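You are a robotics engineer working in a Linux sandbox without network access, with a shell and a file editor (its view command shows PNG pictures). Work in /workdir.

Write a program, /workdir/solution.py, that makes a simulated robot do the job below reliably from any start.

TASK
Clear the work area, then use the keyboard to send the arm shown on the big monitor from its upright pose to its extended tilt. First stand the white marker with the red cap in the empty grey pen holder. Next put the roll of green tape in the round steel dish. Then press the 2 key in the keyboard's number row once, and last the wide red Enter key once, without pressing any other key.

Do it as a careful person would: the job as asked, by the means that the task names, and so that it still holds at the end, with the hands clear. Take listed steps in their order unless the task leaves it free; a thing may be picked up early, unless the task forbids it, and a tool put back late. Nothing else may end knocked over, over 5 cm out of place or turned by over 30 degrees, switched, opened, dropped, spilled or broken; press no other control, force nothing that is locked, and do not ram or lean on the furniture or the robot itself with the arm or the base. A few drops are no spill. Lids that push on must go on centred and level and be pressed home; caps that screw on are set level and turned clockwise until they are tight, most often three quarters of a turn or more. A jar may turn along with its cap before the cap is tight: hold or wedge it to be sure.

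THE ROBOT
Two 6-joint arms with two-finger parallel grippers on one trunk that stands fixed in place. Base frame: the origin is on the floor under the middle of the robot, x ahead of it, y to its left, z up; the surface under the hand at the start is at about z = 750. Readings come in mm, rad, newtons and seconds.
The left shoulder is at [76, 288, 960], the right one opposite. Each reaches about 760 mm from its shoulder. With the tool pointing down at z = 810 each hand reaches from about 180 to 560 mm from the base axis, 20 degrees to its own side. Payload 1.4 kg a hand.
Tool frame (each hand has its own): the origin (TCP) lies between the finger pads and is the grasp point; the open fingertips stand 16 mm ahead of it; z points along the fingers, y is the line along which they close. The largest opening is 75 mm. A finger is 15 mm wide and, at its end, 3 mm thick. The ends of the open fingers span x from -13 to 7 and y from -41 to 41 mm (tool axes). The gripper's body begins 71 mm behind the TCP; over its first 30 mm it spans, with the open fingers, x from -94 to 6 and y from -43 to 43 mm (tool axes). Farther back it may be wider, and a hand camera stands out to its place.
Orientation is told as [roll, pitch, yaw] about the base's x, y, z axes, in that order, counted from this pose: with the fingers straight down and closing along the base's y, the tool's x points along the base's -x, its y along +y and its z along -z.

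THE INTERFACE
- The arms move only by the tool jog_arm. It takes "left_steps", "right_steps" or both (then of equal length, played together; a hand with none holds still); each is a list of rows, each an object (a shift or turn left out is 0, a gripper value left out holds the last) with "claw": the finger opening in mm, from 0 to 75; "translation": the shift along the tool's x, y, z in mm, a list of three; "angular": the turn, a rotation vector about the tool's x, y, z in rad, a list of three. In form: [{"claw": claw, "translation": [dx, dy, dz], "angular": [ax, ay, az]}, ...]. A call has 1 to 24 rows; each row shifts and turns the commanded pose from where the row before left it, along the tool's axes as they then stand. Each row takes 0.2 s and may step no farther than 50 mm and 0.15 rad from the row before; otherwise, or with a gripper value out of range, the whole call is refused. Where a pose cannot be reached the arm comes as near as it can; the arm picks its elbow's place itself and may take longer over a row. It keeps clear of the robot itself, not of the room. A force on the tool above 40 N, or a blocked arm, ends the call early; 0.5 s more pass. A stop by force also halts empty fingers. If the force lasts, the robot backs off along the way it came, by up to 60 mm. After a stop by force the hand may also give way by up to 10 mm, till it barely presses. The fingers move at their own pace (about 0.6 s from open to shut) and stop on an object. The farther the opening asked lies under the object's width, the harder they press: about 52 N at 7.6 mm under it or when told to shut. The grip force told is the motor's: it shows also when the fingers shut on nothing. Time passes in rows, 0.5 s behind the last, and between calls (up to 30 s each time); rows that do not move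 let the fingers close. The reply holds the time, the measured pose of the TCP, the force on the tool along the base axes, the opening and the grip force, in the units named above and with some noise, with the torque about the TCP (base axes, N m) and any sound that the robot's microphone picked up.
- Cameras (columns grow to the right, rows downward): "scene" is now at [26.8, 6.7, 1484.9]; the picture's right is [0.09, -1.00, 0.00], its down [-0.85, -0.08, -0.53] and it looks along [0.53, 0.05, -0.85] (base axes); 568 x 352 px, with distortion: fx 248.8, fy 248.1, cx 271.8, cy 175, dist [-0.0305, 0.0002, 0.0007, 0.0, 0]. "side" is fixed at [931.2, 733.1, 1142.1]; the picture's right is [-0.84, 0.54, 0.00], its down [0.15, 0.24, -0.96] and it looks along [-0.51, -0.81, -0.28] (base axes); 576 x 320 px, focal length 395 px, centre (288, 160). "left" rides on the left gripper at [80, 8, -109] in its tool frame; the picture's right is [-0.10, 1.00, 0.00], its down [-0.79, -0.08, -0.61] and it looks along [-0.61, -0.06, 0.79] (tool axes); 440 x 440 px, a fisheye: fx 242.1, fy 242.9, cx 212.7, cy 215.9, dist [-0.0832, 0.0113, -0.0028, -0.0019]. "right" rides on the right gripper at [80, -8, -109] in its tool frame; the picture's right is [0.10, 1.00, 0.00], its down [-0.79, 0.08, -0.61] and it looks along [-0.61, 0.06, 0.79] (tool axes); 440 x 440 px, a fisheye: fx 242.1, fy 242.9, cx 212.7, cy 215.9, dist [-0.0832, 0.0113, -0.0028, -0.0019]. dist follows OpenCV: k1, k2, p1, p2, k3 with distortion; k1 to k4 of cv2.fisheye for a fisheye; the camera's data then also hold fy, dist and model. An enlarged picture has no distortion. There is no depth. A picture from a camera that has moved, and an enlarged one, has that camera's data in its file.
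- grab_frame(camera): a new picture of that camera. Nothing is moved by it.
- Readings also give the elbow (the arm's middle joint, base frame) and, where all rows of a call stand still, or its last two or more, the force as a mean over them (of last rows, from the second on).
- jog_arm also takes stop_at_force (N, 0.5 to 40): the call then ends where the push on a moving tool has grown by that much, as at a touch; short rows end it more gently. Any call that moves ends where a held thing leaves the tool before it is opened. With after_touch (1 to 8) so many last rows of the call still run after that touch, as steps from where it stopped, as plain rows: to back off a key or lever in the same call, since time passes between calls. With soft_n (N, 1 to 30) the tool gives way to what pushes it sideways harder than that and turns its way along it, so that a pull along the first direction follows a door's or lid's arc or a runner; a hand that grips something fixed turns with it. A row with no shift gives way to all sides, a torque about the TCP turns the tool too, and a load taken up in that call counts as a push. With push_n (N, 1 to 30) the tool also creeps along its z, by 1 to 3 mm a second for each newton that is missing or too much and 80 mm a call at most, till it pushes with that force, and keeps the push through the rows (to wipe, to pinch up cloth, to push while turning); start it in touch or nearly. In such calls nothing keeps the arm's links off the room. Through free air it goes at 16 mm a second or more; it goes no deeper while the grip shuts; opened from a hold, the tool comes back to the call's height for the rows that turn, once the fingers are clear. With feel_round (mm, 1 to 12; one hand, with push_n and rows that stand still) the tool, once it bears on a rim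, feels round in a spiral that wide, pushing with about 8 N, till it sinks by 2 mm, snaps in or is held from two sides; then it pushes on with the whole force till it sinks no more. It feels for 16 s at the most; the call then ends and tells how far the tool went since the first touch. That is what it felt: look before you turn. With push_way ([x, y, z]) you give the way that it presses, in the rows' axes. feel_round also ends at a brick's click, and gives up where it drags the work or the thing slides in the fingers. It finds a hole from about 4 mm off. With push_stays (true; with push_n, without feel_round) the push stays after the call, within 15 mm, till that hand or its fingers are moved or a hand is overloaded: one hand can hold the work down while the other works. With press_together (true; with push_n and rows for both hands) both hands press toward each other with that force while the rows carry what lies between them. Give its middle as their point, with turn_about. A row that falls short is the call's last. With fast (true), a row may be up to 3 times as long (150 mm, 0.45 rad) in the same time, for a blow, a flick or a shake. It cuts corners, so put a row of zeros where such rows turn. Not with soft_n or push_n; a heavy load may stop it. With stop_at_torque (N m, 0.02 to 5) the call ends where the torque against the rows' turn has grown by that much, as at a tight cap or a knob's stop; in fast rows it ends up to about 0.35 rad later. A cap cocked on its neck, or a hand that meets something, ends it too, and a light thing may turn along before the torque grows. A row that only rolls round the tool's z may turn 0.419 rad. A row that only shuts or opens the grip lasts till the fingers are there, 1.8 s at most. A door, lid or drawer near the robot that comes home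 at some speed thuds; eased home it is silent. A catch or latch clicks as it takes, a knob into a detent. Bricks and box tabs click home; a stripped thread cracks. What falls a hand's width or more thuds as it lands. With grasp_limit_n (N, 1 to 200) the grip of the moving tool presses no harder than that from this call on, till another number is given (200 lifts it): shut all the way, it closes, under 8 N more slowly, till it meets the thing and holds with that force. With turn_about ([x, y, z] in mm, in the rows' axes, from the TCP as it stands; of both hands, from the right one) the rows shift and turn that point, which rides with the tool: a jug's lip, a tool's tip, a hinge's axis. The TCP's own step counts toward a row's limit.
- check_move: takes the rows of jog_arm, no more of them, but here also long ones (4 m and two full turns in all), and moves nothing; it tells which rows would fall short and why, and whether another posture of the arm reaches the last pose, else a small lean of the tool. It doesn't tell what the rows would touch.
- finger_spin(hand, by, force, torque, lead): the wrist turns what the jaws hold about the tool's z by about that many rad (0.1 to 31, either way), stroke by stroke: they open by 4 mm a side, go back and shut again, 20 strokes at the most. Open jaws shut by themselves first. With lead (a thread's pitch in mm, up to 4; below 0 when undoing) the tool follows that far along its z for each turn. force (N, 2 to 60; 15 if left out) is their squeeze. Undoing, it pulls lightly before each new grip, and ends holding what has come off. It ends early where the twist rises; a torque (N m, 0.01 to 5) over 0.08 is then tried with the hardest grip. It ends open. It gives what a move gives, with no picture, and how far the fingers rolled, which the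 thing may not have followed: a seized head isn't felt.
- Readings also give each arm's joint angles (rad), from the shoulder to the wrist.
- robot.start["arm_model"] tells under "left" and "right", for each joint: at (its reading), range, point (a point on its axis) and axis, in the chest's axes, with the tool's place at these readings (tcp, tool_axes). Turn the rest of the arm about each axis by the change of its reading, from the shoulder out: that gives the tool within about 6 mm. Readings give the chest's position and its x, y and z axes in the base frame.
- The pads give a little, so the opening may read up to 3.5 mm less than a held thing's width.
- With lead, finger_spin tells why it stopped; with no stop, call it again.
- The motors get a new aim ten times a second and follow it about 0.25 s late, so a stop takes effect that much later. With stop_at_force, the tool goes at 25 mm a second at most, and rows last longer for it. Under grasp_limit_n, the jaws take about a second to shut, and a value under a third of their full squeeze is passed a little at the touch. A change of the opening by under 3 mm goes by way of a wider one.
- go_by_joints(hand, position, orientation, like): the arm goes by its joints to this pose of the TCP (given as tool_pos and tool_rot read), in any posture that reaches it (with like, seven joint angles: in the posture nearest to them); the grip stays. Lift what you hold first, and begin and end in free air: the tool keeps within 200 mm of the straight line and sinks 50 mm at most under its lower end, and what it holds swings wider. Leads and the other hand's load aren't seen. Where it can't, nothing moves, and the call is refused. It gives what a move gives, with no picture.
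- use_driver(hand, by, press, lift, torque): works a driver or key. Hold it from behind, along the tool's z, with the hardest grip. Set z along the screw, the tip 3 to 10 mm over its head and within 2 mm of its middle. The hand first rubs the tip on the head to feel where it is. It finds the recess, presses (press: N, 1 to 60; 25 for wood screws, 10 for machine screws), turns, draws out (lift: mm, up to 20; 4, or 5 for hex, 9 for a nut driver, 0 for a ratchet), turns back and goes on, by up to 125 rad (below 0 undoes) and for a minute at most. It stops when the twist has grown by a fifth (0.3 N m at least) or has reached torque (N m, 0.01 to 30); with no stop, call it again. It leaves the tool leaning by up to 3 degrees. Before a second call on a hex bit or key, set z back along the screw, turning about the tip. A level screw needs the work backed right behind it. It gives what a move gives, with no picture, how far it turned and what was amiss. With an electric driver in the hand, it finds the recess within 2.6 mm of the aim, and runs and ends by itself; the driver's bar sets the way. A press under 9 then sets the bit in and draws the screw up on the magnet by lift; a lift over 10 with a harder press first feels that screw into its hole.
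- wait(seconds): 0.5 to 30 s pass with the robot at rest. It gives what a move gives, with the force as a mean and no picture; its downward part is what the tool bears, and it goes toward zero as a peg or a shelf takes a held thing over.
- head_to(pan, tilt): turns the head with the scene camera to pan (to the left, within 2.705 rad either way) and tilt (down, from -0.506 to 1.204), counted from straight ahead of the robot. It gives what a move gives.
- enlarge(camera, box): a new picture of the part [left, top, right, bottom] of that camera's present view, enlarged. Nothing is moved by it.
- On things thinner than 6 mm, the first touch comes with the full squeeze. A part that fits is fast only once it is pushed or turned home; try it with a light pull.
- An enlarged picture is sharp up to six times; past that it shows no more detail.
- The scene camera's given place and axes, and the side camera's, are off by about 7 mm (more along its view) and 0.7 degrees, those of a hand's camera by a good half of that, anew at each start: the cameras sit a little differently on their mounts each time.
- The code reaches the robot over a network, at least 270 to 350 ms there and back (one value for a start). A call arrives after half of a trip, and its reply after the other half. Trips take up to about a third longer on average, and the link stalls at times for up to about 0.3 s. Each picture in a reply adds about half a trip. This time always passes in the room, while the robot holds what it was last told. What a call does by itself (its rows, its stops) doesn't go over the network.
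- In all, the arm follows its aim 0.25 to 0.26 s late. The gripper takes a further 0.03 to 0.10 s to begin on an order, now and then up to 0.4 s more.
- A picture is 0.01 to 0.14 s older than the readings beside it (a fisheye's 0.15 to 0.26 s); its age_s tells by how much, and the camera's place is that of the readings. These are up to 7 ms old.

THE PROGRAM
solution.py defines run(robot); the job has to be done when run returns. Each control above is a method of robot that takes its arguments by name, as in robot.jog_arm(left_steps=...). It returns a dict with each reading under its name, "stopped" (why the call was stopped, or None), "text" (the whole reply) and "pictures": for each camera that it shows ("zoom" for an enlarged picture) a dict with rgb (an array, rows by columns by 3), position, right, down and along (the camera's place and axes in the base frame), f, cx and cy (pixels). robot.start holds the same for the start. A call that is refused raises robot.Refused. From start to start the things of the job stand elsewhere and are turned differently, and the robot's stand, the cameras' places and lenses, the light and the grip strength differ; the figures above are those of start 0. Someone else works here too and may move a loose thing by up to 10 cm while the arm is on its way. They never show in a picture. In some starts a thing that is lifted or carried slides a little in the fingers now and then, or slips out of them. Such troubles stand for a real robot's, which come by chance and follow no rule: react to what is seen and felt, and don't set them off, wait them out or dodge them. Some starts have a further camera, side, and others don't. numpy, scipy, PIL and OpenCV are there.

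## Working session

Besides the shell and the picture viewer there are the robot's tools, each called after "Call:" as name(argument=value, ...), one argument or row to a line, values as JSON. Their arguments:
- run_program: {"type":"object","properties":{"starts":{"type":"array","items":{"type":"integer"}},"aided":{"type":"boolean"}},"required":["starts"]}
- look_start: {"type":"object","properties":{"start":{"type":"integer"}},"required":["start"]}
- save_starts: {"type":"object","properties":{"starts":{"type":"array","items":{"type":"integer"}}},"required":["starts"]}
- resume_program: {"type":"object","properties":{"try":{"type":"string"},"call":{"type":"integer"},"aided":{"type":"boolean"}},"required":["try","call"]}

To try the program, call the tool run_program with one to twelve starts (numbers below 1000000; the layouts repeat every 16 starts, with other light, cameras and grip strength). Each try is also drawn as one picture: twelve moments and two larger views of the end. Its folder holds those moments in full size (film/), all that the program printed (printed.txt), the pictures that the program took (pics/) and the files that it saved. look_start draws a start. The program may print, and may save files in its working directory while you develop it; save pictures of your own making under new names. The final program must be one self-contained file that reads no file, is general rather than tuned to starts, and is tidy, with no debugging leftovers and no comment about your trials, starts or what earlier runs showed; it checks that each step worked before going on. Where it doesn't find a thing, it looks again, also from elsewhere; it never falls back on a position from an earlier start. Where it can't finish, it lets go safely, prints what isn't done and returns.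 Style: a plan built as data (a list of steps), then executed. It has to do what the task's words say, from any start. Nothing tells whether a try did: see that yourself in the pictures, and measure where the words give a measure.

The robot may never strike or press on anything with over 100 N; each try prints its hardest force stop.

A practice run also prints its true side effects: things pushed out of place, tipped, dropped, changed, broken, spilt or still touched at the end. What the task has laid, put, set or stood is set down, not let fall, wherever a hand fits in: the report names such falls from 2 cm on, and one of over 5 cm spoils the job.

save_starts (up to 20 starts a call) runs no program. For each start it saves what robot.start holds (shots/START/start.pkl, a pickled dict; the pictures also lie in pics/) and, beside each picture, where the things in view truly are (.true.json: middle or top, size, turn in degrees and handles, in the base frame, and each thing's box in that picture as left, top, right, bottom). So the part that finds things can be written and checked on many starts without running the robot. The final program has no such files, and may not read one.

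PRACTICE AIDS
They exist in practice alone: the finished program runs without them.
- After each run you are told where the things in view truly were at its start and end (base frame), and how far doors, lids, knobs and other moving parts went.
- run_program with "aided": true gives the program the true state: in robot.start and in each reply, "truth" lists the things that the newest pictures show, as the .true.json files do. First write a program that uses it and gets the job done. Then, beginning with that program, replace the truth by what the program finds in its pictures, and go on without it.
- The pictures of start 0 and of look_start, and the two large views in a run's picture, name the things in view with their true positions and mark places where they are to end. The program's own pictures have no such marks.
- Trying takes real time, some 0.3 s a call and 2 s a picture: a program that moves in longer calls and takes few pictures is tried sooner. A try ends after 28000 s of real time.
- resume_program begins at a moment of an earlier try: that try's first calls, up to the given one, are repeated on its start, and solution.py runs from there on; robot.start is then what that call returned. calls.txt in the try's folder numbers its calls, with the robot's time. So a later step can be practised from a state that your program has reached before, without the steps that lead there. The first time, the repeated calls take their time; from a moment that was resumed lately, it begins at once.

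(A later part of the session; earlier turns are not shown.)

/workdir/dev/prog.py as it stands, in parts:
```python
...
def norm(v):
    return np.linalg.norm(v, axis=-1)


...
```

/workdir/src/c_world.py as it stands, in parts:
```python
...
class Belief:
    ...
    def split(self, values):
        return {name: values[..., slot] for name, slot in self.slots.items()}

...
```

```bash
cd /workdir; cat > dev/events.py <<'P'
"""Jumps of true positions in aided runs."""
import pickle,sys,numpy as np,glob
np.set_printoptions(precision=0,suppress=True)
for f in sys.argv[1:]:
    L=pickle.load(open(f+'/log.pkl','rb'));last={};out=[]
    for i,(c,a,r) in enumerate(L):
        if not isinstance(r,dict): continue
        held=any(5<r.get(s+'_grip_width',0) and r.get(s+'_grasp_force',0)>8 for s in('left','right'))
        for t in r.get('truth',[]):
            p=np.array(t.get('centre',t.get('top',[0,0,0])),float);n=t['name']
            if n in last and np.linalg.norm(p-last[n][0])>3 and not held and not last[n][2]: out.append(f"{n} {last[n][0]}->{p} calls {last[n][1]}-{i+1} t={r['clock']:.0f}")
            last[n]=(p,i+1,held)
    print(f.split('/')[-1],'; '.join(out))
P
python dev/events.py runs/007_* runs/006_*; for s in 16 26 1 2 3 5 7; do grep -h "spot_load\|read_monitor" runs/007_start$s/diag.txt | cut -c1-130; echo; done
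```

```text
[99 152s] spot_load right -> True r match 0.98 sup 51 | s match 0.76 sup 51 pinch [-44.8  -1.2   1.5] tilt 30.5 x [-8.6  0.1 -5.1]
[106 163s] spot_load right -> True r match 0.93 sup 46 | s match 0.95 sup 74 pinch [-46.2  -1.4   0. ] tilt 30.5 x [-8.6  0.1 -5.1
[144 235s] spot_load right -> True r match 0.90 sup 34 | s match 0.00 sup 0 pinch [-3.4  1.1  3.6] tilt 51.8 x [-6.2  0.  -7.9] y 
[166 278s] spot_load left -> True l match 0.98 sup 77 | s match 0.78 sup 18 pinch [-1.6  0.2  2.4] tilt 25.6 x [-9.   0.  -4.3] y 
[174 289s] spot_load left -> True l match 0.84 sup 53 | s match 0.94 sup 44 pinch [0.5 0.2 1.4] tilt 26.8 x [-8.9  0.  -4.5] y [ 0
[210 354s] read_monitor -> (2,0.01) 
[229 386s] read_monitor -> (2,0.60) 

[108 179s] spot_load right -> True r match 0.53 sup 3 | s match 1.00 sup 79 pinch [-47.2  -2.3   8.3] tilt 30.1 x [-8.6 -0.1 -5. ]
[116 191s] spot_load right -> True r match 0.79 sup 31 | s match 0.93 sup 73 pinch [-49.1  -1.7   4.2] tilt 27.4 x [-8.9 -0.2 -4.6
[123 199s] spot_load right -> True r match 0.80 sup 31 | s match 0.98 sup 81 pinch [-50.2  -1.4   2.8] tilt 27.4 x [-8.9 -0.3 -4.6
[160 260s] spot_load right -> True r match 0.98 sup 77 | s match 0.99 sup 73 pinch [ 0.2 -0.1  2.1] tilt 19.7 x [-9.4 -0.  -3.4] y
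[167 269s] spot_load right -> True r match 1.00 sup 82 | s match 0.97 sup 56 pinch [0.9 0.4 1.3] tilt 19.0 x [-9.5  0.  -3.3] y [ 
[210 344s] read_monitor -> (2,0.00) 
[222 364s] read_monitor -> (2,0.01) 
[226 371s] read_monitor -> (2,0.01) 
[230 377s] read_monitor -> (2,0.01) 
[243 402s] read_monitor -> (2,0.01) 
[247 408s] read_monitor -> (2,0.01) 
[251 414s] read_monitor -> (2,0.01) 
[264 439s] read_monitor -> (2,0.01) 
[268 445s] read_monitor -> (2,0.01) 
[272 452s] read_monitor -> (2,0.01) 
[285 476s] read_monitor -> (2,0.01) 
[289 483s] read_monitor -> (2,0.01) 
[293 489s] read_monitor -> (2,0.01) 

[88 140s] spot_load right -> True r match 0.88 sup 41 | s match 0.00 sup 0 pinch [-47.3  -0.1   4.4] tilt 29.9 x [-8.7  0.1 -5. ] 
[95 150s] spot_load right -> True r match 0.91 sup 44 | s match 0.78 sup 41 pinch [-47.8  -0.1   4.6] tilt 29.5 x [-8.7  0.1 -4.9]
[131 222s] spot_load left -> True l match 0.98 sup 40 | s match 0.00 sup 0 pinch [-4.1 -0.6  1.9] tilt 52.8 x [-6.1  0.  -8. ] y [
[138 230s] spot_load left -> True l match 0.99 sup 41 | s match 0.95 sup 33 pinch [-3.9 -0.4  1.8] tilt 52.6 x [-6.1 -0.  -7.9] y 
[182 302s] read_monitor -> (2,0.01) 
[204 335s] read_monitor -> (2,0.61) 

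[115 180s] spot_load right -> True r match 0.72 sup 23 | s match 0.00 sup 0 pinch [-50.6  -0.2   7.1] tilt 37.2 x [-8.  -0.1 -6. ]
[122 189s] spot_load right -> True r match 0.89 sup 40 | s match 0.52 sup 4 pinch [-52.2  -0.4   8.1] tilt 36.3 x [-8.1 -0.  -5.9]
[163 272s] spot_load left -> True l match 0.86 sup 51 | s match 0.00 sup 0 pinch [-3.6 -0.1  2.6] tilt 43.8 x [-7.2 -0.  -6.9] y [
[170 279s] spot_load left -> True l match 0.91 sup 58 | s match 1.00 sup 38 pinch [-3.8 -0.   2.9] tilt 43.3 x [-7.3 -0.  -6.9] y 
[207 342s] read_monitor -> (2,0.00) 
[226 372s] read_monitor -> (2,0.59) 

[130 217s] spot_load right -> True r match 0.99 sup 115 | s match 0.94 sup 94 pinch [47.8 -1.6  3.4] tilt -25.6 x [-9.  -0.   4.3]
[138 231s] spot_load right -> True r match 0.89 sup 93 | s match 0.85 sup 55 pinch [47.6 -1.5  7.5] tilt -23.1 x [-9.2 -0.   3.9] 
[179 314s] spot_load left -> True l match 0.90 sup 57 | s match 0.00 sup 0 pinch [-5.3 -0.   4.4] tilt 48.0 x [-6.7 -0.  -7.4] y [
[186 322s] spot_load left -> True l match 0.93 sup 62 | s match 1.00 sup 38 pinch [-4.8 -0.   4.7] tilt 48.5 x [-6.6 -0.  -7.5] y 
[223 388s] read_monitor -> (2,0.02) 
[242 419s] read_monitor -> (2,0.61) 

[89 146s] spot_load right -> True r match 0.78 sup 29 | s match 0.00 sup 0 pinch [48.3 -0.4  2.8] tilt 30.0 x [ 8.7 -0.  -5. ] y [
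[96 157s] spot_load right -> True r match 0.74 sup 26 | s match 0.89 sup 67 pinch [51.1 -1.2 -1.8] tilt 30.9 x [ 8.6 -0.1 -5.1] y 
[136 223s] spot_load left -> True l match 0.70 sup 30 | s match 0.00 sup 0 pinch [-12.5  -1.    2.8] tilt 39.7 x [-7.7  0.  -6.4] 
[143 232s] spot_load left -> True l match 0.93 sup 62 | s match 1.00 sup 31 pinch [-3.8 -1.4  0.3] tilt 42.0 x [-7.4  0.1 -6.7] y 
[150 239s] spot_load left -> True l match 0.97 sup 67 | s match 0.97 sup 36 pinch [-3.1 -1.6  0.1] tilt 42.3 x [-7.4  0.1 -6.7] y 
[187 305s] read_monitor -> (2,0.01) 
[206 336s] read_monitor -> (2,0.61) 

[81 135s] spot_load right -> True r match 0.84 sup 45 | s match 0.00 sup 0 pinch [47.4 -0.9  3.4] tilt 29.5 x [ 8.7 -0.1 -4.9] y [
[88 145s] spot_load right -> True r match 0.63 sup 16 | s match 0.88 sup 63 pinch [50.1 -1.5  1.1] tilt 30.1 x [ 8.7 -0.2 -5. ] y 
[129 224s] spot_load left -> True l match 0.91 sup 58 | s match 0.00 sup 0 pinch [-5.4  0.2  3.6] tilt 47.6 x [-6.7 -0.  -7.4] y [
[137 236s] spot_load left -> True l match 0.96 sup 64 | s match 1.00 sup 39 pinch [-6.   0.3  3.9] tilt 48.1 x [-6.7  0.  -7.4] y 
[171 295s] read_monitor -> (2,0.01) 
[199 336s] read_monitor -> (2,0.61) 
Traceback (most recent call last):
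  File "/workdir/dev/events.py", line 11, in <module>
    if n in last and np.linalg.norm(p-last[n][0])>3 and not held and not last[n][2]: out.append(f"{n} {last[n][0]}->{p} calls {last[n][1]}-{i+1} t={r['clock']:.0f}")
                                                                                                                                                    ~^^^^^^^^^
KeyError: 'clock'
```

```bash
cd /workdir; cat > dev/events.py <<'P'
"""Jumps of true positions in aided runs."""
import pickle,sys,numpy as np,glob
np.set_printoptions(precision=0,suppress=True)
for f in sys.argv[1:]:
    L=pickle.load(open(f+'/log.pkl','rb'));last={};out=[];R={};epoch=0;was=False
    for i,(c,a,r) in enumerate(L):
        if not isinstance(r,dict): continue
        R.update(r)
        held=any(5<R.get(s+'_grip_width',0) and R.get(s+'_grasp_force',0)>8 for s in('left','right'))
        epoch+=held
        for t in r.get('truth',[]):
            p=np.array(t.get('centre',t.get('top',[0,0,0])),float);n=t['name']
            if n in last and np.linalg.norm(p-last[n][0])>3 and (epoch==last[n][2] and not last[n][3] or n not in('marker pen','insulating tape')): out.append(f"{n} {last[n][0]}->{p} calls {last[n][1]}-{i+1} t={R['clock']:.0f}")
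            last[n]=(p,i+1,epoch,held)
    print(f.split('/')[-1],'; '.join(out))
P
python dev/events.py runs/007_* runs/006_*; python - <<'P'
import pickle
L=pickle.load(open('/workdir/runs/007_start1/log.pkl','rb'))
for t in L[0][2]['truth']: print(t)
print([ (i,r['text']) for i,(c,a,r) in enumerate(L) if r.get('heard')][0])
P
```

```text
007_start1 bolt [ 350. -570.  759.]->[ 340. -605.  759.] calls 2-2 t=2; nut [ 425. -565.  754.]->[ 435. -595.  754.] calls 2-2 t=2; bolt [ 340. -605.  759.]->[ 350. -570.  759.] calls 2-3 t=3; bolt [ 350. -570.  759.]->[ 340. -605.  759.] calls 3-3 t=3; nut [ 435. -595.  754.]->[ 425. -565.  754.] calls 2-3 t=3; nut [ 425. -565.  754.]->[ 435. -595.  754.] calls 3-3 t=3; bolt [ 340. -605.  759.]->[ 350. -570.  759.] calls 3-4 t=6; bolt [ 350. -570.  759.]->[ 340. -605.  759.] calls 4-4 t=6; nut [ 435. -595.  754.]->[ 425. -565.  754.] calls 3-4 t=6; nut [ 425. -565.  754.]->[ 435. -595.  754.] calls 4-4 t=6; washer [ 470. -570.  751.]->[ 490. -600.  751.] calls 4-4 t=6; bolt [ 340. -605.  759.]->[ 350. -570.  759.] calls 4-5 t=8; bolt [ 350. -570.  759.]->[ 340. -605.  759.] calls 5-5 t=8; nut [ 435. -595.  754.]->[ 425. -565.  754.] calls 4-5 t=8; nut [ 425. -565.  754.]->[ 435. -595.  754.] calls 5-5 t=8; washer [ 490. -600.  751.]->[ 470. -570.  751.] calls 4-5 t=8; washer [ 470. -570.  751.]->[ 490. -600.  751.] calls 5-5 t=8; bolt [ 340. -605.  759.]->[ 350. -570.  759.] calls 5-6 t=9; bolt [ 350. -570.  759.]->[ 340. -605.  759.] calls 6-6 t=9; nut [ 435. -595.  754.]->[ 425. -565.  754.] calls 5-6 t=9; nut [ 425. -565.  754.]->[ 435. -595.  754.] calls 6-6 t=9; washer [ 490. -600.  751.]->[ 470. -570.  751.] calls 5-6 t=9; washer [ 470. -570.  751.]->[ 490. -600.  751.] calls 6-6 t=9; bolt [ 340. -605.  759.]->[ 350. -570.  759.]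 calls 6-7 t=12; bolt [ 350. -570.  759.]->[ 340. -605.  759.] calls 7-7 t=12; nut [ 435. -595.  754.]->[ 425. -565.  754.] calls 6-7 t=12; nut [ 425. -565.  754.]->[ 435. -595.  754.] calls 7-7 t=12; washer [ 490. -600.  751.]->[ 470. -570.  751.] calls 6-7 t=12; bolt [ 340. -605.  759.]->[ 350. -570.  759.] calls 7-8 t=13; bolt [ 350. -570.  759.]->[ 340. -605.  759.] calls 8-8 t=13; nut [ 435. -595.  754.]->[ 425. -565.  754.] calls 7-8 t=13; nut [ 425. -565.  754.]->[ 435. -595.  754.] calls 8-8 t=13; bolt [ 340. -605.  759.]->[ 350. -570.  759.] calls 8-9 t=13; bolt [ 350. -570.  759.]->[ 340. -605.  759.] calls 9-9 t=13; nut [ 435. -595.  754.]->[ 425. -565.  754.] calls 8-9 t=13; nut [ 425. -565.  754.]->[ 435. -595.  754.] calls 9-9 t=13; bolt [ 340. -605.  759.]->[ 350. -570.  759.] calls 9-10 t=13; bolt [ 350. -570.  759.]->[ 340. -605.  759.] calls 10-10 t=13; nut [ 435. -595.  754.]->[ 425. -565.  754.] calls 9-10 t=13; nut [ 425. -565.  754.]->[ 435. -595.  754.] calls 10-10 t=13; bolt [ 340. -605.  759.]->[ 350. -570.  759.] calls 10-11 t=16; bolt [ 350. -570.  759.]->[ 340. -605.  759.] calls 11-11 t=16; nut [ 435. -595.  754.]->[ 425. -565.  754.] calls 10-11 t=16; nut [ 425. -565.  754.]->[ 435. -595.  754.] calls 11-11 t=16; bolt [ 340. -605.  759.]->[ 350. -570.  759.] calls 11-12 t=16; bolt [ 350. -570.  759.]->[ 340. -605.  759.] calls 12-12 t=16; nut [ 435. -595.  754.]->[ 425. -565.  754.] calls 11-12 t=16; nut [ 425. -565.  754.]->[ 435. -595.  754.] calls 12-12 t=16; bolt [ 340. -605.  759.]->[ 350. -570.  759.] calls 12-13 t=16; bolt [ 350. -570.  759.]->[ 340. -605.  759.] calls 13-13 t=16; nut [ 435. -595.  754.]->[ 425. -565.  754.] calls 12-13 t=16; nut [ 425. -565.  754.]->[ 435. -595.  754.] calls 13-13 t=16; bolt [ 340. -605.  759.]->[ 350.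 -570.  759.] calls 13-14 t=19; bolt [ 350. -570.  759.]->[ 340. -605.  759.] calls 14-14 t=19; nut [ 435. -595.  754.]->[ 425. -565.  754.] calls 13-14 t=19; nut [ 425. -565.  754.]->[ 435. -595.  754.] calls 14-14 t=19; bolt [ 340. -605.  759.]->[ 350. -570.  759.] calls 14-15 t=19; bolt [ 350. -570.  759.]->[ 340. -605.  759.] calls 15-15 t=19; nut [ 435. -595.  754.]->[ 425. -565.  754.] calls 14-15 t=19; nut [ 425. -565.  754.]->[ 435. -595.  754.] calls 15-15 t=19; bolt [ 340. -605.  759.]->[ 350. -570.  759.] calls 15-16 t=19; bolt [ 350. -570.  759.]->[ 340. -605.  759.] calls 16-16 t=19; nut [ 435. -595.  754.]->[ 425. -565.  754.] calls 15-16 t=19; nut [ 425. -565.  754.]->[ 435. -595.  754.] calls 16-16 t=19; bolt [ 340. -605.  759.]->[ 350. -570.  759.] calls 16-17 t=22; bolt [ 350. -570.  759.]->[ 340. -605.  759.] calls 17-17 t=22; nut [ 435. -595.  754.]->[ 425. -565.  754.] calls 16-17 t=22; nut [ 425. -565.  754.]->[ 435. -595.  754.] calls 17-17 t=22; bolt [ 340. -605.  759.]->[ 350. -570.  759.] calls 17-18 t=22; bolt [ 350. -570.  759.]->[ 340. -605.  759.] calls 18-18 t=22; nut [ 435. -595.  754.]->[ 425. -565.  754.] calls 17-18 t=22; nut [ 425. -565.  754.]->[ 435. -595.  754.] calls 18-18 t=22; bolt [ 340. -605.  759.]->[ 350. -570.  759.] calls 18-19 t=22; bolt [ 350. -570.  759.]->[ 340. -605.  759.] calls 19-19 t=22; nut [ 435. -595.  754.]->[ 425. -565.  754.] calls 18-19 t=22; nut [ 425. -565.  754.]->[ 435. -595.  754.] calls 19-19 t=22; bolt [ 340. -605.  759.]->[ 350. -570.  759.] calls 19-20 t=25; bolt [ 350. -570.  759.]->[ 340. -605.  759.] calls 20-20 t=25; nut [ 435. -595.  754.]->[ 425. -565.  754.] calls 19-20 t=25; nut [ 425. -565.  754.]->[ 435. -595.  754.] calls 20-20 t=25; bolt [ 340. -605.  759.]->[ 350. -570.  759.] calls 20-21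 t=25; bolt [ 350. -570.  759.]->[ 340. -605.  759.] calls 21-21 t=25; nut [ 435. -595.  754.]->[ 425. -565.  754.] calls 20-21 t=25; nut [ 425. -565.  754.]->[ 435. -595.  754.] calls 21-21 t=25; bolt [ 340. -605.  759.]->[ 350. -570.  759.] calls 21-22 t=25; bolt [ 350. -570.  759.]->[ 340. -605.  759.] calls 22-22 t=25; nut [ 435. -595.  754.]->[ 425. -565.  754.] calls 21-22 t=25; nut [ 425. -565.  754.]->[ 435. -595.  754.] calls 22-22 t=25; bolt [ 340. -605.  759.]->[ 350. -570.  759.] calls 22-23 t=27; bolt [ 350. -570.  759.]->[ 340. -605.  759.] calls 23-23 t=27; nut [ 435. -595.  754.]->[ 425. -565.  754.] calls 22-23 t=27; nut [ 425. -565.  754.]->[ 435. -595.  754.] calls 23-23 t=27; bolt [ 340. -605.  759.]->[ 350. -570.  759.] calls 23-24 t=27; bolt [ 350. -570.  759.]->[ 340. -605.  759.] calls 24-24 t=27; nut [ 435. -595.  754.]->[ 425. -565.  754.] calls 23-24 t=27; nut [ 425. -565.  754.]->[ 435. -595.  754.] calls 24-24 t=27; bolt [ 340. -605.  759.]->[ 350. -570.  759.] calls 24-25 t=27; bolt [ 350. -570.  759.]->[ 340. -605.  759.] calls 25-25 t=27; nut [ 435. -595.  754.]->[ 425. -565.  754.] calls 24-25 t=27; nut [ 425. -565.  754.]->[ 435. -595.  754.] calls 25-25 t=27; bolt [ 340. -605.  759.]->[ 350. -570.  759.] calls 25-26 t=30; bolt [ 350. -570.  759.]->[ 340. -605.  759.] calls 26-26 t=30; nut [ 435. -595.  754.]->[ 425. -565.  754.] calls 25-26 t=30; nut [ 425. -565.  754.]->[ 435. -595.  754.] calls 26-26 t=30; bolt [ 340. -605.  759.]->[ 350. -570.  759.] calls 26-27 t=30; bolt [ 350. -570.  759.]->[ 340. -605.  759.] calls 27-27 t=30; nut [ 435. -595.  754.]->[ 425. -565.  754.] calls 26-27 t=30; nut [ 425. -565.  754.]->[ 435. -595.  754.] calls 27-27 t=30; bolt [ 340. -605.  759.]->[ 350. -570.  759.] calls 27-28 t=30; bolt [ 350. -570.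  759.]->[ 340. -605.  759.] calls 28-28 t=30; nut [ 435. -595.  754.]->[ 425. -565.  754.] calls 27-28 t=30; nut [ 425. -565.  754.]->[ 435. -595.  754.] calls 28-28 t=30; bolt [ 340. -605.  759.]->[ 350. -570.  759.] calls 28-29 t=32; bolt [ 350. -570.  759.]->[ 340. -605.  759.] calls 29-29 t=32; nut [ 435. -595.  754.]->[ 425. -565.  754.] calls 28-29 t=32; nut [ 425. -565.  754.]->[ 435. -595.  754.] calls 29-29 t=32; bolt [ 340. -605.  759.]->[ 350. -570.  759.] calls 29-30 t=32; bolt [ 350. -570.  759.]->[ 340. -605.  759.] calls 30-30 t=32; nut [ 435. -595.  754.]->[ 425. -565.  754.] calls 29-30 t=32; nut [ 425. -565.  754.]->[ 435. -595.  754.] calls 30-30 t=32; bolt [ 340. -605.  759.]->[ 350. -570.  759.] calls 30-47 t=71; bolt [ 350. -570.  759.]->[ 340. -605.  759.] calls 47-47 t=71; nut [ 435. -595.  754.]->[ 425. -565.  754.] calls 30-47 t=71; nut [ 425. -565.  754.]->[ 435. -595.  754.] calls 47-47 t=71; bolt [ 340. -605.  759.]->[ 350. -570.  759.] calls 47-48 t=72; bolt [ 350. -570.  759.]->[ 340. -605.  759.] calls 48-48 t=72; nut [ 435. -595.  754.]->[ 425. -565.  754.] calls 47-48 t=72; nut [ 425. -565.  754.]->[ 435. -595.  754.] calls 48-48 t=72; bolt [ 340. -605.  759.]->[ 350. -570.  759.] calls 48-49 t=72; bolt [ 350. -570.  759.]->[ 340. -605.  759.] calls 49-49 t=72; nut [ 435. -595.  754.]->[ 425. -565.  754.] calls 48-49 t=72; nut [ 425. -565.  754.]->[ 435. -595.  754.] calls 49-49 t=72; bolt [ 340. -605.  759.]->[ 350. -570.  759.] calls 49-66 t=109; bolt [ 350. -570.  759.]->[ 340. -605.  759.] calls 66-66 t=109; nut [ 435. -595.  754.]->[ 425. -565.  754.] calls 49-66 t=109; nut [ 425. -565.  754.]->[ 435. -595.  754.] calls 66-66 t=109; washer [ 470. -570.  751.]->[ 490. -600.  751.] calls 66-66 t=109; bolt [ 340. -605.  759.]->[ 350.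 -570.  759.] calls 66-67 t=110; bolt [ 350. -570.  759.]->[ 340. -605.  759.] calls 67-67 t=110; nut [ 435. -595.  754.]->[ 425. -565.  754.] calls 66-67 t=110; nut [ 425. -565.  754.]->[ 435. -595.  754.] calls 67-67 t=110; washer [ 490. -600.  751.]->[ 470. -570.  751.] calls 66-67 t=110; bolt [ 340. -605.  759.]->[ 350. -570.  759.] calls 67-68 t=110; bolt [ 350. -570.  759.]->[ 340. -605.  759.] calls 68-68 t=110; nut [ 435. -595.  754.]->[ 425. -565.  754.] calls 67-68 t=110; nut [ 425. -565.  754.]->[ 435. -595.  754.] calls 68-68 t=110; bolt [ 340. -605.  759.]->[ 350. -570.  759.] calls 68-69 t=110; bolt [ 350. -570.  759.]->[ 340. -605.  759.] calls 69-69 t=110; nut [ 435. -595.  754.]->[ 425. -565.  754.] calls 68-69 t=110; nut [ 425. -565.  754.]->[ 435. -595.  754.] calls 69-69 t=110; bolt [ 340. -605.  759.]->[ 350. -570.  759.] calls 69-70 t=115; nut [ 435. -595.  754.]->[ 425. -565.  754.] calls 69-73 t=120; nut [ 425. -565.  754.]->[ 435. -595.  754.] calls 73-73 t=120; washer [ 470. -570.  751.]->[ 490. -600.  751.] calls 73-73 t=120; bolt [ 350. -570.  759.]->[ 340. -605.  759.] calls 73-73 t=120; supply lead [ 620. -581.  753.]->[ 662. -566.  753.] calls 73-73 t=120; nut [ 435. -595.  754.]->[ 425. -565.  754.] calls 73-74 t=121; washer [ 490. -600.  751.]->[ 470. -570.  751.] calls 73-74 t=121; bolt [ 340. -605.  759.]->[ 350. -570.  759.] calls 73-74 t=121; nut [ 425. -565.  754.]->[ 435. -595.  754.] calls 74-74 t=121; washer [ 470. -570.  751.]->[ 490. -600.  751.] calls 74-74 t=121; bolt [ 350. -570.  759.]->[ 340. -605.  759.] calls 74-74 t=121; supply lead [ 662. -566.  753.]->[ 620. -581.  753.] calls 73-74 t=121; supply lead [ 620. -581.  753.]->[ 662. -566.  753.] calls 74-74 t=121; nut [ 435. -595.  754.]->[ 425. -565.  754.] calls 74-75 t=121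; washer [ 490. -600.  751.]->[ 470. -570.  751.] calls 74-75 t=121; bolt [ 340. -605.  759.]->[ 350. -570.  759.] calls 74-75 t=121; nut [ 425. -565.  754.]->[ 435. -595.  754.] calls 75-75 t=121; washer [ 470. -570.  751.]->[ 490. -600.  751.] calls 75-75 t=121; bolt [ 350. -570.  759.]->[ 340. -605.  759.] calls 75-75 t=121; supply lead [ 662. -566.  753.]->[ 620. -581.  753.] calls 74-75 t=121; supply lead [ 620. -581.  753.]->[ 662. -566.  753.] calls 75-75 t=121; nut [ 435. -595.  754.]->[ 425. -565.  754.] calls 75-76 t=125; washer [ 490. -600.  751.]->[ 470. -570.  751.] calls 75-76 t=125; bolt [ 340. -605.  759.]->[ 350. -570.  759.] calls 75-76 t=125; nut [ 425. -565.  754.]->[ 435. -595.  754.] calls 76-76 t=125; washer [ 470. -570.  751.]->[ 490. -600.  751.] calls 76-76 t=125; bolt [ 350. -570.  759.]->[ 340. -605.  759.] calls 76-76 t=125; supply lead [ 662. -566.  753.]->[ 620. -581.  753.] calls 75-76 t=125; supply lead [ 620. -581.  753.]->[ 662. -566.  753.] calls 76-76 t=125; nut [ 435. -595.  754.]->[ 425. -565.  754.] calls 76-77 t=128; washer [ 490. -600.  751.]->[ 470. -570.  751.] calls 76-77 t=128; bolt [ 340. -605.  759.]->[ 350. -570.  759.] calls 76-77 t=128; nut [ 425. -565.  754.]->[ 435. -595.  754.] calls 77-77 t=128; washer [ 470. -570.  751.]->[ 490. -600.  751.] calls 77-77 t=128; bolt [ 350. -570.  759.]->[ 340. -605.  759.] calls 77-77 t=128; supply lead [ 662. -566.  753.]->[ 620. -581.  753.] calls 76-77 t=128; supply lead [ 620. -581.  753.]->[ 662. -566.  753.] calls 77-77 t=128; nut [ 435. -595.  754.]->[ 425. -565.  754.] calls 77-78 t=128; washer [ 490. -600.  751.]->[ 470. -570.  751.] calls 77-78 t=128; bolt [ 340. -605.  759.]->[ 350. -570.  759.] calls 77-78 t=128; nut [ 425. -565.  754.]->[ 435. -595.  754.] calls 78-78 t=128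; washer [ 470. -570.  751.]->[ 490. -600.  751.] calls 78-78 t=128; bolt [ 350. -570.  759.]->[ 340. -605.  759.] calls 78-78 t=128; supply lead [ 662. -566.  753.]->[ 620. -581.  753.] calls 77-78 t=128; supply lead [ 620. -581.  753.]->[ 662. -566.  753.] calls 78-78 t=128; nut [ 435. -595.  754.]->[ 425. -565.  754.] calls 78-79 t=130; washer [ 490. -600.  751.]->[ 470. -570.  751.] calls 78-79 t=130; bolt [ 340. -605.  759.]->[ 350. -570.  759.] calls 78-79 t=130; nut [ 425. -565.  754.]->[ 435. -595.  754.] calls 79-79 t=130; washer [ 470. -570.  751.]->[ 490. -600.  751.] calls 79-79 t=130; bolt [ 350. -570.  759.]->[ 340. -605.  759.] calls 79-79 t=130; supply lead [ 662. -566.  753.]->[ 620. -581.  753.] calls 78-79 t=130; supply lead [ 620. -581.  753.]->[ 662. -566.  753.] calls 79-79 t=130; nut [ 435. -595.  754.]->[ 425. -565.  754.] calls 79-80 t=130; washer [ 490. -600.  751.]->[ 470. -570.  751.] calls 79-80 t=130; bolt [ 340. -605.  759.]->[ 350. -570.  759.] calls 79-80 t=130; nut [ 425. -565.  754.]->[ 435. -595.  754.] calls 80-80 t=130; washer [ 470. -570.  751.]->[ 490. -600.  751.] calls 80-80 t=130; bolt [ 350. -570.  759.]->[ 340. -605.  759.] calls 80-80 t=130; supply lead [ 662. -566.  753.]->[ 620. -581.  753.] calls 79-80 t=130; supply lead [ 620. -581.  753.]->[ 662. -566.  753.] calls 80-80 t=130; nut [ 435. -595.  754.]->[ 425. -565.  754.] calls 80-81 t=132; washer [ 490. -600.  751.]->[ 470. -570.  751.] calls 80-81 t=132; bolt [ 340. -605.  759.]->[ 350. -570.  759.] calls 80-81 t=132; nut [ 425. -565.  754.]->[ 435. -595.  754.] calls 81-81 t=132; washer [ 470. -570.  751.]->[ 490. -600.  751.] calls 81-81 t=132; bolt [ 350. -570.  759.]->[ 340. -605.  759.] calls 81-81 t=132; supply lead [ 662. -566.  753.]->[ 620. -581.  753.] calls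 80-81 t=132; supply lead [ 620. -581.  753.]->[ 662. -566.  753.] calls 81-81 t=132; nut [ 435. -595.  754.]->[ 425. -565.  754.] calls 81-82 t=134; washer [ 490. -600.  751.]->[ 470. -570.  751.] calls 81-82 t=134; bolt [ 340. -605.  759.]->[ 350. -570.  759.] calls 81-82 t=134; nut [ 425. -565.  754.]->[ 435. -595.  754.] calls 82-82 t=134; washer [ 470. -570.  751.]->[ 490. -600.  751.] calls 82-82 t=134; bolt [ 350. -570.  759.]->[ 340. -605.  759.] calls 82-82 t=134; supply lead [ 662. -566.  753.]->[ 620. -581.  753.] calls 81-82 t=134; supply lead [ 620. -581.  753.]->[ 662. -566.  753.] calls 82-82 t=134; nut [ 435. -595.  754.]->[ 425. -565.  754.] calls 82-83 t=136; washer [ 490. -600.  751.]->[ 470. -570.  751.] calls 82-83 t=136; bolt [ 340. -605.  759.]->[ 350. -570.  759.] calls 82-83 t=136; nut [ 425. -565.  754.]->[ 435. -595.  754.] calls 83-83 t=136; washer [ 470. -570.  751.]->[ 490. -600.  751.] calls 83-83 t=136; bolt [ 350. -570.  759.]->[ 340. -605.  759.] calls 83-83 t=136; supply lead [ 662. -566.  753.]->[ 620. -581.  753.] calls 82-83 t=136; supply lead [ 620. -581.  753.]->[ 662. -566.  753.] calls 83-83 t=136; nut [ 435. -595.  754.]->[ 425. -565.  754.] calls 83-84 t=137; washer [ 490. -600.  751.]->[ 470. -570.  751.] calls 83-84 t=137; bolt [ 340. -605.  759.]->[ 350. -570.  759.] calls 83-84 t=137; nut [ 425. -565.  754.]->[ 435. -595.  754.] calls 84-84 t=137; washer [ 470. -570.  751.]->[ 490. -600.  751.] calls 84-84 t=137; bolt [ 350. -570.  759.]->[ 340. -605.  759.] calls 84-84 t=137; supply lead [ 662. -566.  753.]->[ 620. -581.  753.] calls 83-84 t=137; supply lead [ 620. -581.  753.]->[ 662. -566.  753.] calls 84-84 t=137; nut [ 435. -595.  754.]->[ 425. -565.  754.] calls 84-85 t=139; washer [ 490. -600.  751.]->[ 470. -570.  751.]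 calls 84-85 t=139; bolt [ 340. -605.  759.]->[ 350. -570.  759.] calls 84-85 t=139; nut [ 425. -565.  754.]->[ 435. -595.  754.] calls 85-85 t=139; washer [ 470. -570.  751.]->[ 490. -600.  751.] calls 85-85 t=139; bolt [ 350. -570.  759.]->[ 340. -605.  759.] calls 85-85 t=139; supply lead [ 662. -566.  753.]->[ 620. -581.  753.] calls 84-85 t=139; supply lead [ 620. -581.  753.]->[ 662. -566.  753.] calls 85-85 t=139; nut [ 435. -595.  754.]->[ 425. -565.  754.] calls 85-86 t=140; washer [ 490. -600.  751.]->[ 470. -570.  751.] calls 85-86 t=140; bolt [ 340. -605.  759.]->[ 350. -570.  759.] calls 85-86 t=140; nut [ 425. -565.  754.]->[ 435. -595.  754.] calls 86-86 t=140; washer [ 470. -570.  751.]->[ 490. -600.  751.] calls 86-86 t=140; bolt [ 350. -570.  759.]->[ 340. -605.  759.] calls 86-86 t=140; supply lead [ 662. -566.  753.]->[ 620. -581.  753.] calls 85-86 t=140; supply lead [ 620. -581.  753.]->[ 662. -566.  753.] calls 86-86 t=140; nut [ 435. -595.  754.]->[ 425. -565.  754.] calls 86-87 t=140; washer [ 490. -600.  751.]->[ 470. -570.  751.] calls 86-87 t=140; bolt [ 340. -605.  759.]->[ 350. -570.  759.] calls 86-87 t=140; nut [ 425. -565.  754.]->[ 435. -595.  754.] calls 87-87 t=140; washer [ 470. -570.  751.]->[ 490. -600.  751.] calls 87-87 t=140; bolt [ 350. -570.  759.]->[ 340. -605.  759.] calls 87-87 t=140; supply lead [ 662. -566.  753.]->[ 620. -581.  753.] calls 86-87 t=140; supply lead [ 620. -581.  753.]->[ 662. -566.  753.] calls 87-87 t=140; nut [ 435. -595.  754.]->[ 425. -565.  754.] calls 87-88 t=140; washer [ 490. -600.  751.]->[ 470. -570.  751.] calls 87-88 t=140; bolt [ 340. -605.  759.]->[ 350. -570.  759.] calls 87-88 t=140; nut [ 425. -565.  754.]->[ 435. -595.  754.] calls 88-88 t=140; washer [ 470. -570.  751.]->[ 490. -600.  751.]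 calls 88-88 t=140; bolt [ 350. -570.  759.]->[ 340. -605.  759.] calls 88-88 t=140; supply lead [ 662. -566.  753.]->[ 620. -581.  753.] calls 87-88 t=140; supply lead [ 620. -581.  753.]->[ 662. -566.  753.] calls 88-88 t=140; bolt [ 340. -605.  759.]->[ 350. -570.  759.] calls 88-99 t=159; nut [ 435. -595.  754.]->[ 425. -565.  754.] calls 88-99 t=159; washer [ 490. -600.  751.]->[ 470. -570.  751.] calls 88-99 t=159; bolt [ 350. -570.  759.]->[ 340. -605.  759.] calls 101-101 t=165; nut [ 425. -565.  754.]->[ 435. -595.  754.] calls 101-101 t=165; bolt [ 340. -605.  759.]->[ 350. -570.  759.] calls 101-102 t=165; bolt [ 350. -570.  759.]->[ 340. -605.  759.] calls 102-102 t=165; nut [ 435. -595.  754.]->[ 425. -565.  754.] calls 101-102 t=165; nut [ 425. -565.  754.]->[ 435. -595.  754.] calls 102-102 t=165; bolt [ 340. -605.  759.]->[ 350. -570.  759.] calls 102-103 t=165; bolt [ 350. -570.  759.]->[ 340. -605.  759.] calls 103-103 t=165; nut [ 435. -595.  754.]->[ 425. -565.  754.] calls 102-103 t=165; nut [ 425. -565.  754.]->[ 435. -595.  754.] calls 103-103 t=165; bolt [ 340. -605.  759.]->[ 350. -570.  759.] calls 103-107 t=175; bolt [ 350. -570.  759.]->[ 340. -605.  759.] calls 107-107 t=175; nut [ 435. -595.  754.]->[ 425. -565.  754.] calls 103-107 t=175; nut [ 425. -565.  754.]->[ 435. -595.  754.] calls 107-107 t=175; bolt [ 340. -605.  759.]->[ 350. -570.  759.] calls 107-108 t=175; bolt [ 350. -570.  759.]->[ 340. -605.  759.] calls 108-108 t=175; nut [ 435. -595.  754.]->[ 425. -565.  754.] calls 107-108 t=175; nut [ 425. -565.  754.]->[ 435. -595.  754.] calls 108-108 t=175; bolt [ 340. -605.  759.]->[ 350. -570.  759.] calls 108-109 t=175; bolt [ 350. -570.  759.]->[ 340. -605.  759.] calls 109-109 t=175; nut [ 435. -595.  754.]->[ 425. -565.  754.]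 calls 108-109 t=175; nut [ 425. -565.  754.]->[ 435. -595.  754.] calls 109-109 t=175; bolt [ 340. -605.  759.]->[ 350. -570.  759.] calls 109-113 t=187; bolt [ 350. -570.  759.]->[ 340. -605.  759.] calls 113-113 t=187; nut [ 435. -595.  754.]->[ 425. -565.  754.] calls 109-113 t=187; nut [ 425. -565.  754.]->[ 435. -595.  754.] calls 113-113 t=187; bolt [ 340. -605.  759.]->[ 350. -570.  759.] calls 113-118 t=202; bolt [ 350. -570.  759.]->[ 340. -605.  759.] calls 118-118 t=202; nut [ 435. -595.  754.]->[ 425. -565.  754.] calls 113-118 t=202; nut [ 425. -565.  754.]->[ 435. -595.  754.] calls 118-118 t=202; bolt [ 340. -605.  759.]->[ 350. -570.  759.] calls 118-148 t=251; bolt [ 350. -570.  759.]->[ 340. -605.  759.] calls 148-148 t=251; nut [ 435. -595.  754.]->[ 425. -565.  754.] calls 118-148 t=251; nut [ 425. -565.  754.]->[ 435. -595.  754.] calls 148-148 t=251; bolt [ 340. -605.  759.]->[ 350. -570.  759.] calls 148-149 t=251; bolt [ 350. -570.  759.]->[ 340. -605.  759.] calls 149-149 t=251; nut [ 435. -595.  754.]->[ 425. -565.  754.] calls 148-149 t=251; nut [ 425. -565.  754.]->[ 435. -595.  754.] calls 149-149 t=251; bolt [ 340. -605.  759.]->[ 350. -570.  759.] calls 149-150 t=251; bolt [ 350. -570.  759.]->[ 340. -605.  759.] calls 150-150 t=251; nut [ 435. -595.  754.]->[ 425. -565.  754.] calls 149-150 t=251; nut [ 425. -565.  754.]->[ 435. -595.  754.] calls 150-150 t=251; bolt [ 340. -605.  759.]->[ 350. -570.  759.] calls 150-155 t=264; bolt [ 350. -570.  759.]->[ 340. -605.  759.] calls 155-155 t=264; nut [ 435. -595.  754.]->[ 425. -565.  754.] calls 150-155 t=264; nut [ 425. -565.  754.]->[ 435. -595.  754.] calls 155-155 t=264; bolt [ 340. -605.  759.]->[ 350. -570.  759.] calls 155-156 t=264; bolt [ 350. -570.  759.]->[ 340. -605.  759.] calls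 156-156 t=264; nut [ 435. -595.  754.]->[ 425. -565.  754.] calls 155-156 t=264; nut [ 425. -565.  754.]->[ 435. -595.  754.] calls 156-156 t=264; bolt [ 340. -605.  759.]->[ 350. -570.  759.] calls 156-157 t=266; bolt [ 350. -570.  759.]->[ 340. -605.  759.] calls 157-157 t=266; nut [ 435. -595.  754.]->[ 425. -565.  754.] calls 156-157 t=266; nut [ 425. -565.  754.]->[ 435. -595.  754.] calls 157-157 t=266; bolt [ 340. -605.  759.]->[ 350. -570.  759.] calls 157-179 t=300; bolt [ 350. -570.  759.]->[ 340. -605.  759.] calls 179-179 t=300; nut [ 435. -595.  754.]->[ 425. -565.  754.] calls 157-179 t=300; nut [ 425. -565.  754.]->[ 435. -595.  754.] calls 179-179 t=300; bolt [ 340. -605.  759.]->[ 350. -570.  759.] calls 179-180 t=302; bolt [ 350. -570.  759.]->[ 340. -605.  759.] calls 180-180 t=302; nut [ 435. -595.  754.]->[ 425. -565.  754.] calls 179-180 t=302; nut [ 425. -565.  754.]->[ 435. -595.  754.] calls 180-180 t=302; bolt [ 340. -605.  759.]->[ 350. -570.  759.] calls 180-181 t=302; bolt [ 350. -570.  759.]->[ 340. -605.  759.] calls 181-181 t=302; nut [ 435. -595.  754.]->[ 425. -565.  754.] calls 180-181 t=302; bolt [ 340. -605.  759.]->[ 350. -570.  759.] calls 181-182 t=302; bolt [ 350. -570.  759.]->[ 340. -605.  759.] calls 182-182 t=302; bolt [ 340. -605.  759.]->[ 350. -570.  759.] calls 182-183 t=304; bolt [ 350. -570.  759.]->[ 340. -605.  759.] calls 183-183 t=304; bolt [ 340. -605.  759.]->[ 350. -570.  759.] calls 183-184 t=304; bolt [ 350. -570.  759.]->[ 340. -605.  759.] calls 184-184 t=304; bolt [ 340. -605.  759.]->[ 350. -570.  759.] calls 184-185 t=304; bolt [ 350. -570.  759.]->[ 340. -605.  759.] calls 185-185 t=304; bolt [ 340. -605.  759.]->[ 350. -570.  759.] calls 185-201 t=333; bolt [ 350. -570.  759.]->[ 340. -605.  759.] calls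 201-201 t=333; nut [ 425. -565.  754.]->[ 435. -595.  754.] calls 201-201 t=333; bolt [ 340. -605.  759.]->[ 350. -570.  759.] calls 201-202 t=335; bolt [ 350. -570.  759.]->[ 340. -605.  759.] calls 202-202 t=335; nut [ 435. -595.  754.]->[ 425. -565.  754.] calls 201-202 t=335; nut [ 425. -565.  754.]->[ 435. -595.  754.] calls 202-202 t=335; bolt [ 340. -605.  759.]->[ 350. -570.  759.] calls 202-203 t=335; bolt [ 350. -570.  759.]->[ 340. -605.  759.] calls 203-203 t=335; nut [ 435. -595.  754.]->[ 425. -565.  754.] calls 202-203 t=335; nut [ 425. -565.  754.]->[ 435. -595.  754.] calls 203-203 t=335; bolt [ 340. -605.  759.]->[ 350. -570.  759.] calls 203-204 t=335; bolt [ 350. -570.  759.]->[ 340. -605.  759.] calls 204-204 t=335; nut [ 435. -595.  754.]->[ 425. -565.  754.] calls 203-204 t=335; nut [ 425. -565.  754.]->[ 435. -595.  754.] calls 204-204 t=335
< truncated lines 2-11 >
...9.] calls 176-177 t=301; bolt [ 350. -570.  759.]->[ 340. -605.  759.] calls 177-177 t=301; nut [ 435. -595.  754.]->[ 425. -565.  754.] calls 176-177 t=301; nut [ 425. -565.  754.]->[ 435. -595.  754.] calls 177-177 t=301; bolt [ 340. -605.  759.]->[ 350. -570.  759.] calls 177-178 t=301; bolt [ 350. -570.  759.]->[ 340. -605.  759.] calls 178-178 t=301; bolt [ 340. -605.  759.]->[ 350. -570.  759.] calls 178-179 t=301; bolt [ 350. -570.  759.]->[ 340. -605.  759.] calls 179-179 t=301; bolt [ 340. -605.  759.]->[ 350. -570.  759.] calls 179-180 t=304; bolt [ 350. -570.  759.]->[ 340. -605.  759.] calls 180-180 t=304; bolt [ 340. -605.  759.]->[ 350. -570.  759.] calls 180-181 t=304; bolt [ 350. -570.  759.]->[ 340. -605.  759.] calls 181-181 t=304; nut [ 435. -595.  754.]->[ 425. -565.  754.] calls 177-181 t=304; nut [ 425. -565.  754.]->[ 435. -595.  754.] calls 181-181 t=304; bolt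 [ 340. -605.  759.]->[ 350. -570.  759.] calls 181-182 t=304; bolt [ 350. -570.  759.]->[ 340. -605.  759.] calls 182-182 t=304; nut [ 435. -595.  754.]->[ 425. -565.  754.] calls 181-182 t=304; nut [ 425. -565.  754.]->[ 435. -595.  754.] calls 182-182 t=304; bolt [ 340. -605.  759.]->[ 350. -570.  759.] calls 182-195 t=330; bolt [ 350. -570.  759.]->[ 340. -605.  759.] calls 195-195 t=330; nut [ 435. -595.  754.]->[ 425. -565.  754.] calls 182-195 t=330; nut [ 425. -565.  754.]->[ 435. -595.  754.] calls 195-195 t=330; bolt [ 340. -605.  759.]->[ 350. -570.  759.] calls 195-196 t=332; bolt [ 350. -570.  759.]->[ 340. -605.  759.] calls 196-196 t=332; nut [ 435. -595.  754.]->[ 425. -565.  754.] calls 195-196 t=332; nut [ 425. -565.  754.]->[ 435. -595.  754.] calls 196-196 t=332; bolt [ 340. -605.  759.]->[ 350. -570.  759.] calls 196-197 t=332; bolt [ 350. -570.  759.]->[ 340. -605.  759.] calls 197-197 t=332; bolt [ 340. -605.  759.]->[ 350. -570.  759.] calls 197-198 t=332; bolt [ 350. -570.  759.]->[ 340. -605.  759.] calls 198-198 t=332
006_start6 phone [425. 366. 754.]->[406. 524. 756.] calls 1-4 t=6; washer [ 912. -431.  751.]->[ 877. -424.  751.] calls 74-75 t=126; washer [ 877. -424.  751.]->[ 912. -431.  751.] calls 75-75 t=126; washer [ 912. -431.  751.]->[ 877. -424.  751.] calls 75-76 t=128; washer [ 877. -424.  751.]->[ 912. -431.  751.] calls 76-76 t=128; bolt [ 792. -509.  759.]->[ 810. -541.  759.] calls 81-81 t=135; bolt [ 810. -541.  759.]->[ 792. -509.  759.] calls 81-82 t=137; pen holder [ 543. -305.  797.]->[ 552. -290.  797.] calls 97-98 t=164
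{'name': 'marker pen', 'centre': [461.0, -404.0, 759.0], 'size': [135.0, 20.0, 18.0], 'yaw': -37.0, 'tilt': 0, 'foot_top_z': [750.0, 768.0]}
{'name': 'pen holder', 'centre': [357.0, -206.0, 797.0], 'size': [60.0, 50.0, 94.0], 'yaw': 172.0, 'tilt': 0, 'foot_top_z': [750.0, 844.0]}
{'name': 'insulating tape', 'centre': [646.0, -47.0, 775.0], 'size': [62.0, 62.0, 19.0], 'yaw': -90.0, 'tilt': 0, 'foot_top_z': [766.0, 785.0]}
{'name': 'steel parts dish', 'centre': [645.0, 190.0, 771.0], 'size': [150.0, 146.0, 42.0], 'yaw': -90.0, 'tilt': 0, 'foot_top_z': [750.0, 792.0]}
{'name': 'two key', 'centre': [521.0, 346.0, 786.0], 'handles': [[520.0, 346.0, 791.0]], 'moves': 'slides', 'axis': [0.07, 0.0, -1.0], 'now': -0.0, 'shut_open': [0.0, 4.0]}
{'name': 'enter key', 'centre': [483.0, 130.0, 783.0], 'handles': [[482.0, 130.0, 787.0]], 'moves': 'slides', 'axis': [0.07, 0.0, -1.0], 'now': -0.0, 'shut_open': [0.0, 4.0]}
{'name': 'space key', 'centre': [445.0, 263.0, 781.0], 'handles': [[444.0, 263.0, 785.0]], 'moves': 'slides', 'axis': [0.07, 0.0, -1.0], 'now': -0.0, 'shut_open': [0.0, 4.0]}
{'name': 'alt key', 'centre': [445.0, 334.0, 780.0], 'handles': [[444.0, 334.0, 785.0]], 'moves': 'slides', 'axis': [0.07, 0.0, -1.0], 'now': -0.0, 'shut_open': [0.0, 4.0]}
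{'name': 'letter c key', 'centre': [464.0, 303.0, 781.0], 'handles': [[463.0, 303.0, 786.0]], 'moves': 'slides', 'axis': [0.07, 0.0, -1.0], 'now': -0.0, 'shut_open': [0.0, 4.0]}
{'name': 'letter v key', 'centre': [464.0, 284.0, 781.0], 'handles': [[463.0, 284.0, 786.0]], 'moves': 'slides', 'axis': [0.07, 0.0, -1.0], 'now': -0.0, 'shut_open': [0.0, 4.0]}
{'name': 'letter x key', 'centre': [464.0, 322.0, 781.0], 'handles': [[463.0, 322.0, 786.0]], 'moves': 'slides', 'axis': [0.07, 0.0, -1.0], 'now': -0.0, 'shut_open': [0.0, 4.0]}
{'name': 'letter b key', 'centre': [464.0, 265.0, 781.0], 'handles': [[463.0, 265.0, 786.0]], 'moves': 'slides', 'axis': [0.07, 0.0, -1.0], 'now': -0.0, 'shut_open': [0.0, 4.0]}
{'name': 'function key', 'centre': [445.0, 358.0, 780.0], 'handles': [[444.0, 358.0, 785.0]], 'moves': 'slides', 'axis': [0.07, 0.0, -1.0], 'now': -0.0, 'shut_open': [0.0, 4.0]}
{'name': 'letter z key', 'centre': [464.0, 341.0, 781.0], 'handles': [[463.0, 341.0, 786.0]], 'moves': 'slides', 'axis': [0.07, 0.0, -1.0], 'now': -0.0, 'shut_open': [0.0, 4.0]}
{'name': 'letter n key', 'centre': [464.0, 246.0, 781.0], 'handles': [[463.0, 246.0, 786.0]], 'moves': 'slides', 'axis': [0.07, 0.0, -1.0], 'now': -0.0, 'shut_open': [0.0, 4.0]}
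{'name': 'letter f key', 'centre': [483.0, 294.0, 783.0], 'handles': [[482.0, 294.0, 787.0]], 'moves': 'slides', 'axis': [0.07, 0.0, -1.0], 'now': -0.0, 'shut_open': [0.0, 4.0]}
(176, "clock: 294.2\nleft_tool_pos: [517.7, 346.6, 844.9]\nleft_tool_rot: [0.002, -0.434, 0.086]\nleft_contact_force: [-1.9, 0.7, -3.1]\nleft_ft_torque: [0.02, -0.12, -0.02]\nleft_grip_width: 0.0\nleft_grasp_force: 42.2\nleft_joint angles: [-0.101, 0.588, 0.0, 1.621, 0.497, 1.566, -0.016]\nleft_elbow: [225.9, 317.1, 1179.9]\nright_tool_pos: [202.0, -521.6, 1003.6]\nright_tool_rot: [-0.004, -0.01, -1.004]\nright_contact_force: [0.2, 0.1, -0.1]\nright_ft_torque: [0.0, -0.02, 0.01]\nright_grip_width: 46.4\nright_grasp_force: 0.1\nright_joint angles: [-1.0, 0.127, 0.0, 1.595, 1.408, 1.574, 0.003]\nright_elbow: [88.9, -345.0, 1222.0]\nleft joints allow a turn about the tool's z of: [2.094, -2.094]\nchest position: [0.1, 0.1, 960.2]\nchest axes: [[1.0, 0.0, 0.0], [0.0, 1.0, 0.0], [0.0, 0.0, 1.0]]\nhead pan, tilt: [0.002, 0.951]\nheard: click")
```

```bash
cd /workdir; sed -i "s/^        for t in r.get('truth',\[\]):/        for t in [t for t in r.get('truth',[]) if t['name'] in('marker pen','insulating tape','pen holder','steel parts dish')]:/; s/'; '.join(out))/'; '.join(out)[:500])/" dev/events.py; python dev/events.py runs/007_* runs/006_*
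```

```text
007_start1 
007_start16 
007_start2 
007_start22 marker pen [ 702. -226.  759.]->[ 651. -165.  759.] calls 76-77 t=132
007_start26 
007_start3 
007_start5 insulating tape [646.   3. 775.]->[626. -23. 775.] calls 117-118 t=202; insulating tape [626. -23. 775.]->[609. -45. 775.] calls 118-119 t=202
007_start7 
006_start0 pen holder [ 494. -173.  797.]->[ 505. -166.  797.] calls 99-100 t=158; marker pen [ 478. -201.  814.]->[ 441. -186.  758.] calls 101-102 t=161
006_start10 
006_start11 
006_start6 pen holder [ 543. -305.  797.]->[ 552. -290.  797.] calls 97-98 t=164
```

```bash
cd /workdir; sed -n '/Done: stand/,/Done: put/p' runs/007_start5/diag.txt | sed 's/lag \[[^]]*\]//' | cut -c1-170 | head -24
```

```text
[108 181s] PRINT Done: stand the marker in the pen holder
[110 185s] spot scene dish -> True s match 0.96 sup 76 at [637.2 236.4 791.6] h 0 ERR [-7.8 -3.6  0.1]
[111 185s] spot scene tape -> True s match 0.97 sup 96 at [640.8   0.3 773.1] h 2 ERR [-5.2 -2.7 -1.9]
[112 191s] go left [571.2 268.  942. ] -> None miss [-3.   0.8  1.6]  F [-2.7, 0.3, 1.2]
[114 192s] spot left dish -> True l match 0.86 sup 57 at [638.3 236.3 791.6] h 2 ERR [-6.7 -3.7  0.1]
[115 196s] go left [566.9  42.5 921.5] -> None miss [ 2.6 -0.3 -0.2]  F [-0.7, 0.7, 0.0]
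[117 197s] spot left tape -> True l match 0.96 sup 90 at [640.8   0.2 775.5] h 0 ERR [-5.2 -2.8  0.5]
[117 197s] choose_way tape -> (left,[inf 2.6 0.9 0.7 0.9 1.2 1.5 2.2 3.1 3.4],None) 
[117 197s] > take left tape [inf 2.6 0.9 0.7 0.9 1.2 1.5 2.2 3.1 3.4]
[117 197s] set_fingers left 75.00 -> None 75.0
[118 202s] go left [625.1   3.  840.3] -> None miss [-1.2  1.3  3. ]  F [-8.4, 5.3, -0.2]
[119 202s] spot scene dish -> False s match 0.25 sup -24
[121 204s] spot left tape -> False nofit
[123 206s] spot left tape -> True l match 0.93 sup 80 at [605.2 -48.5 775.7] h -2 ERR [-3.8 -3.5  0.7]
[124 208s] go left [590.9 -41.4 840.5] -> None miss [-1.3  0.6 -0.7]  F [7.5, -4.6, -0.4]
[125 208s] spot scene dish -> False s match 0.24 sup -27
[127 210s] spot left tape -> True l match 0.94 sup 82 at [604.4 -47.4 777.2] h 5 ERR [-4.6 -2.4  2.2]
[130 216s] slide left [593.3 -43.4 809.7] -> None miss [1.3 0.7 0.2]  F [2.1, -2.2, -0.9]
[131 218s] slide left [594.5 -43.9 786.2] -> None miss [-0.8  0.5 -2.3]  F [-7.9, 6.3, 2.4]
[132 219s] set_fingers left 0 -> None 60.3
[133 222s] slide left [589.4 -42.  842.1] -> None miss [-1.3  2.8 -8. ]  F [-5.0, 4.0, -2.1]
[136 223s] spot_load left -> True l match 0.70 sup 30 | s match 0.00 sup 0 pinch [-12.5  -1.    2.8] tilt 39.7 x [-7.7  0.  -6.4] y [-0.  10.   0.1] w 60.3 ERR [ 4.4 -4.9
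[136 223s] > stow left
[137 228s] go left [622.3 233.2 839. ] -> None miss [ 0.6  0.5 -5.6]  F [-2.5, 0.1, 1.4]
```

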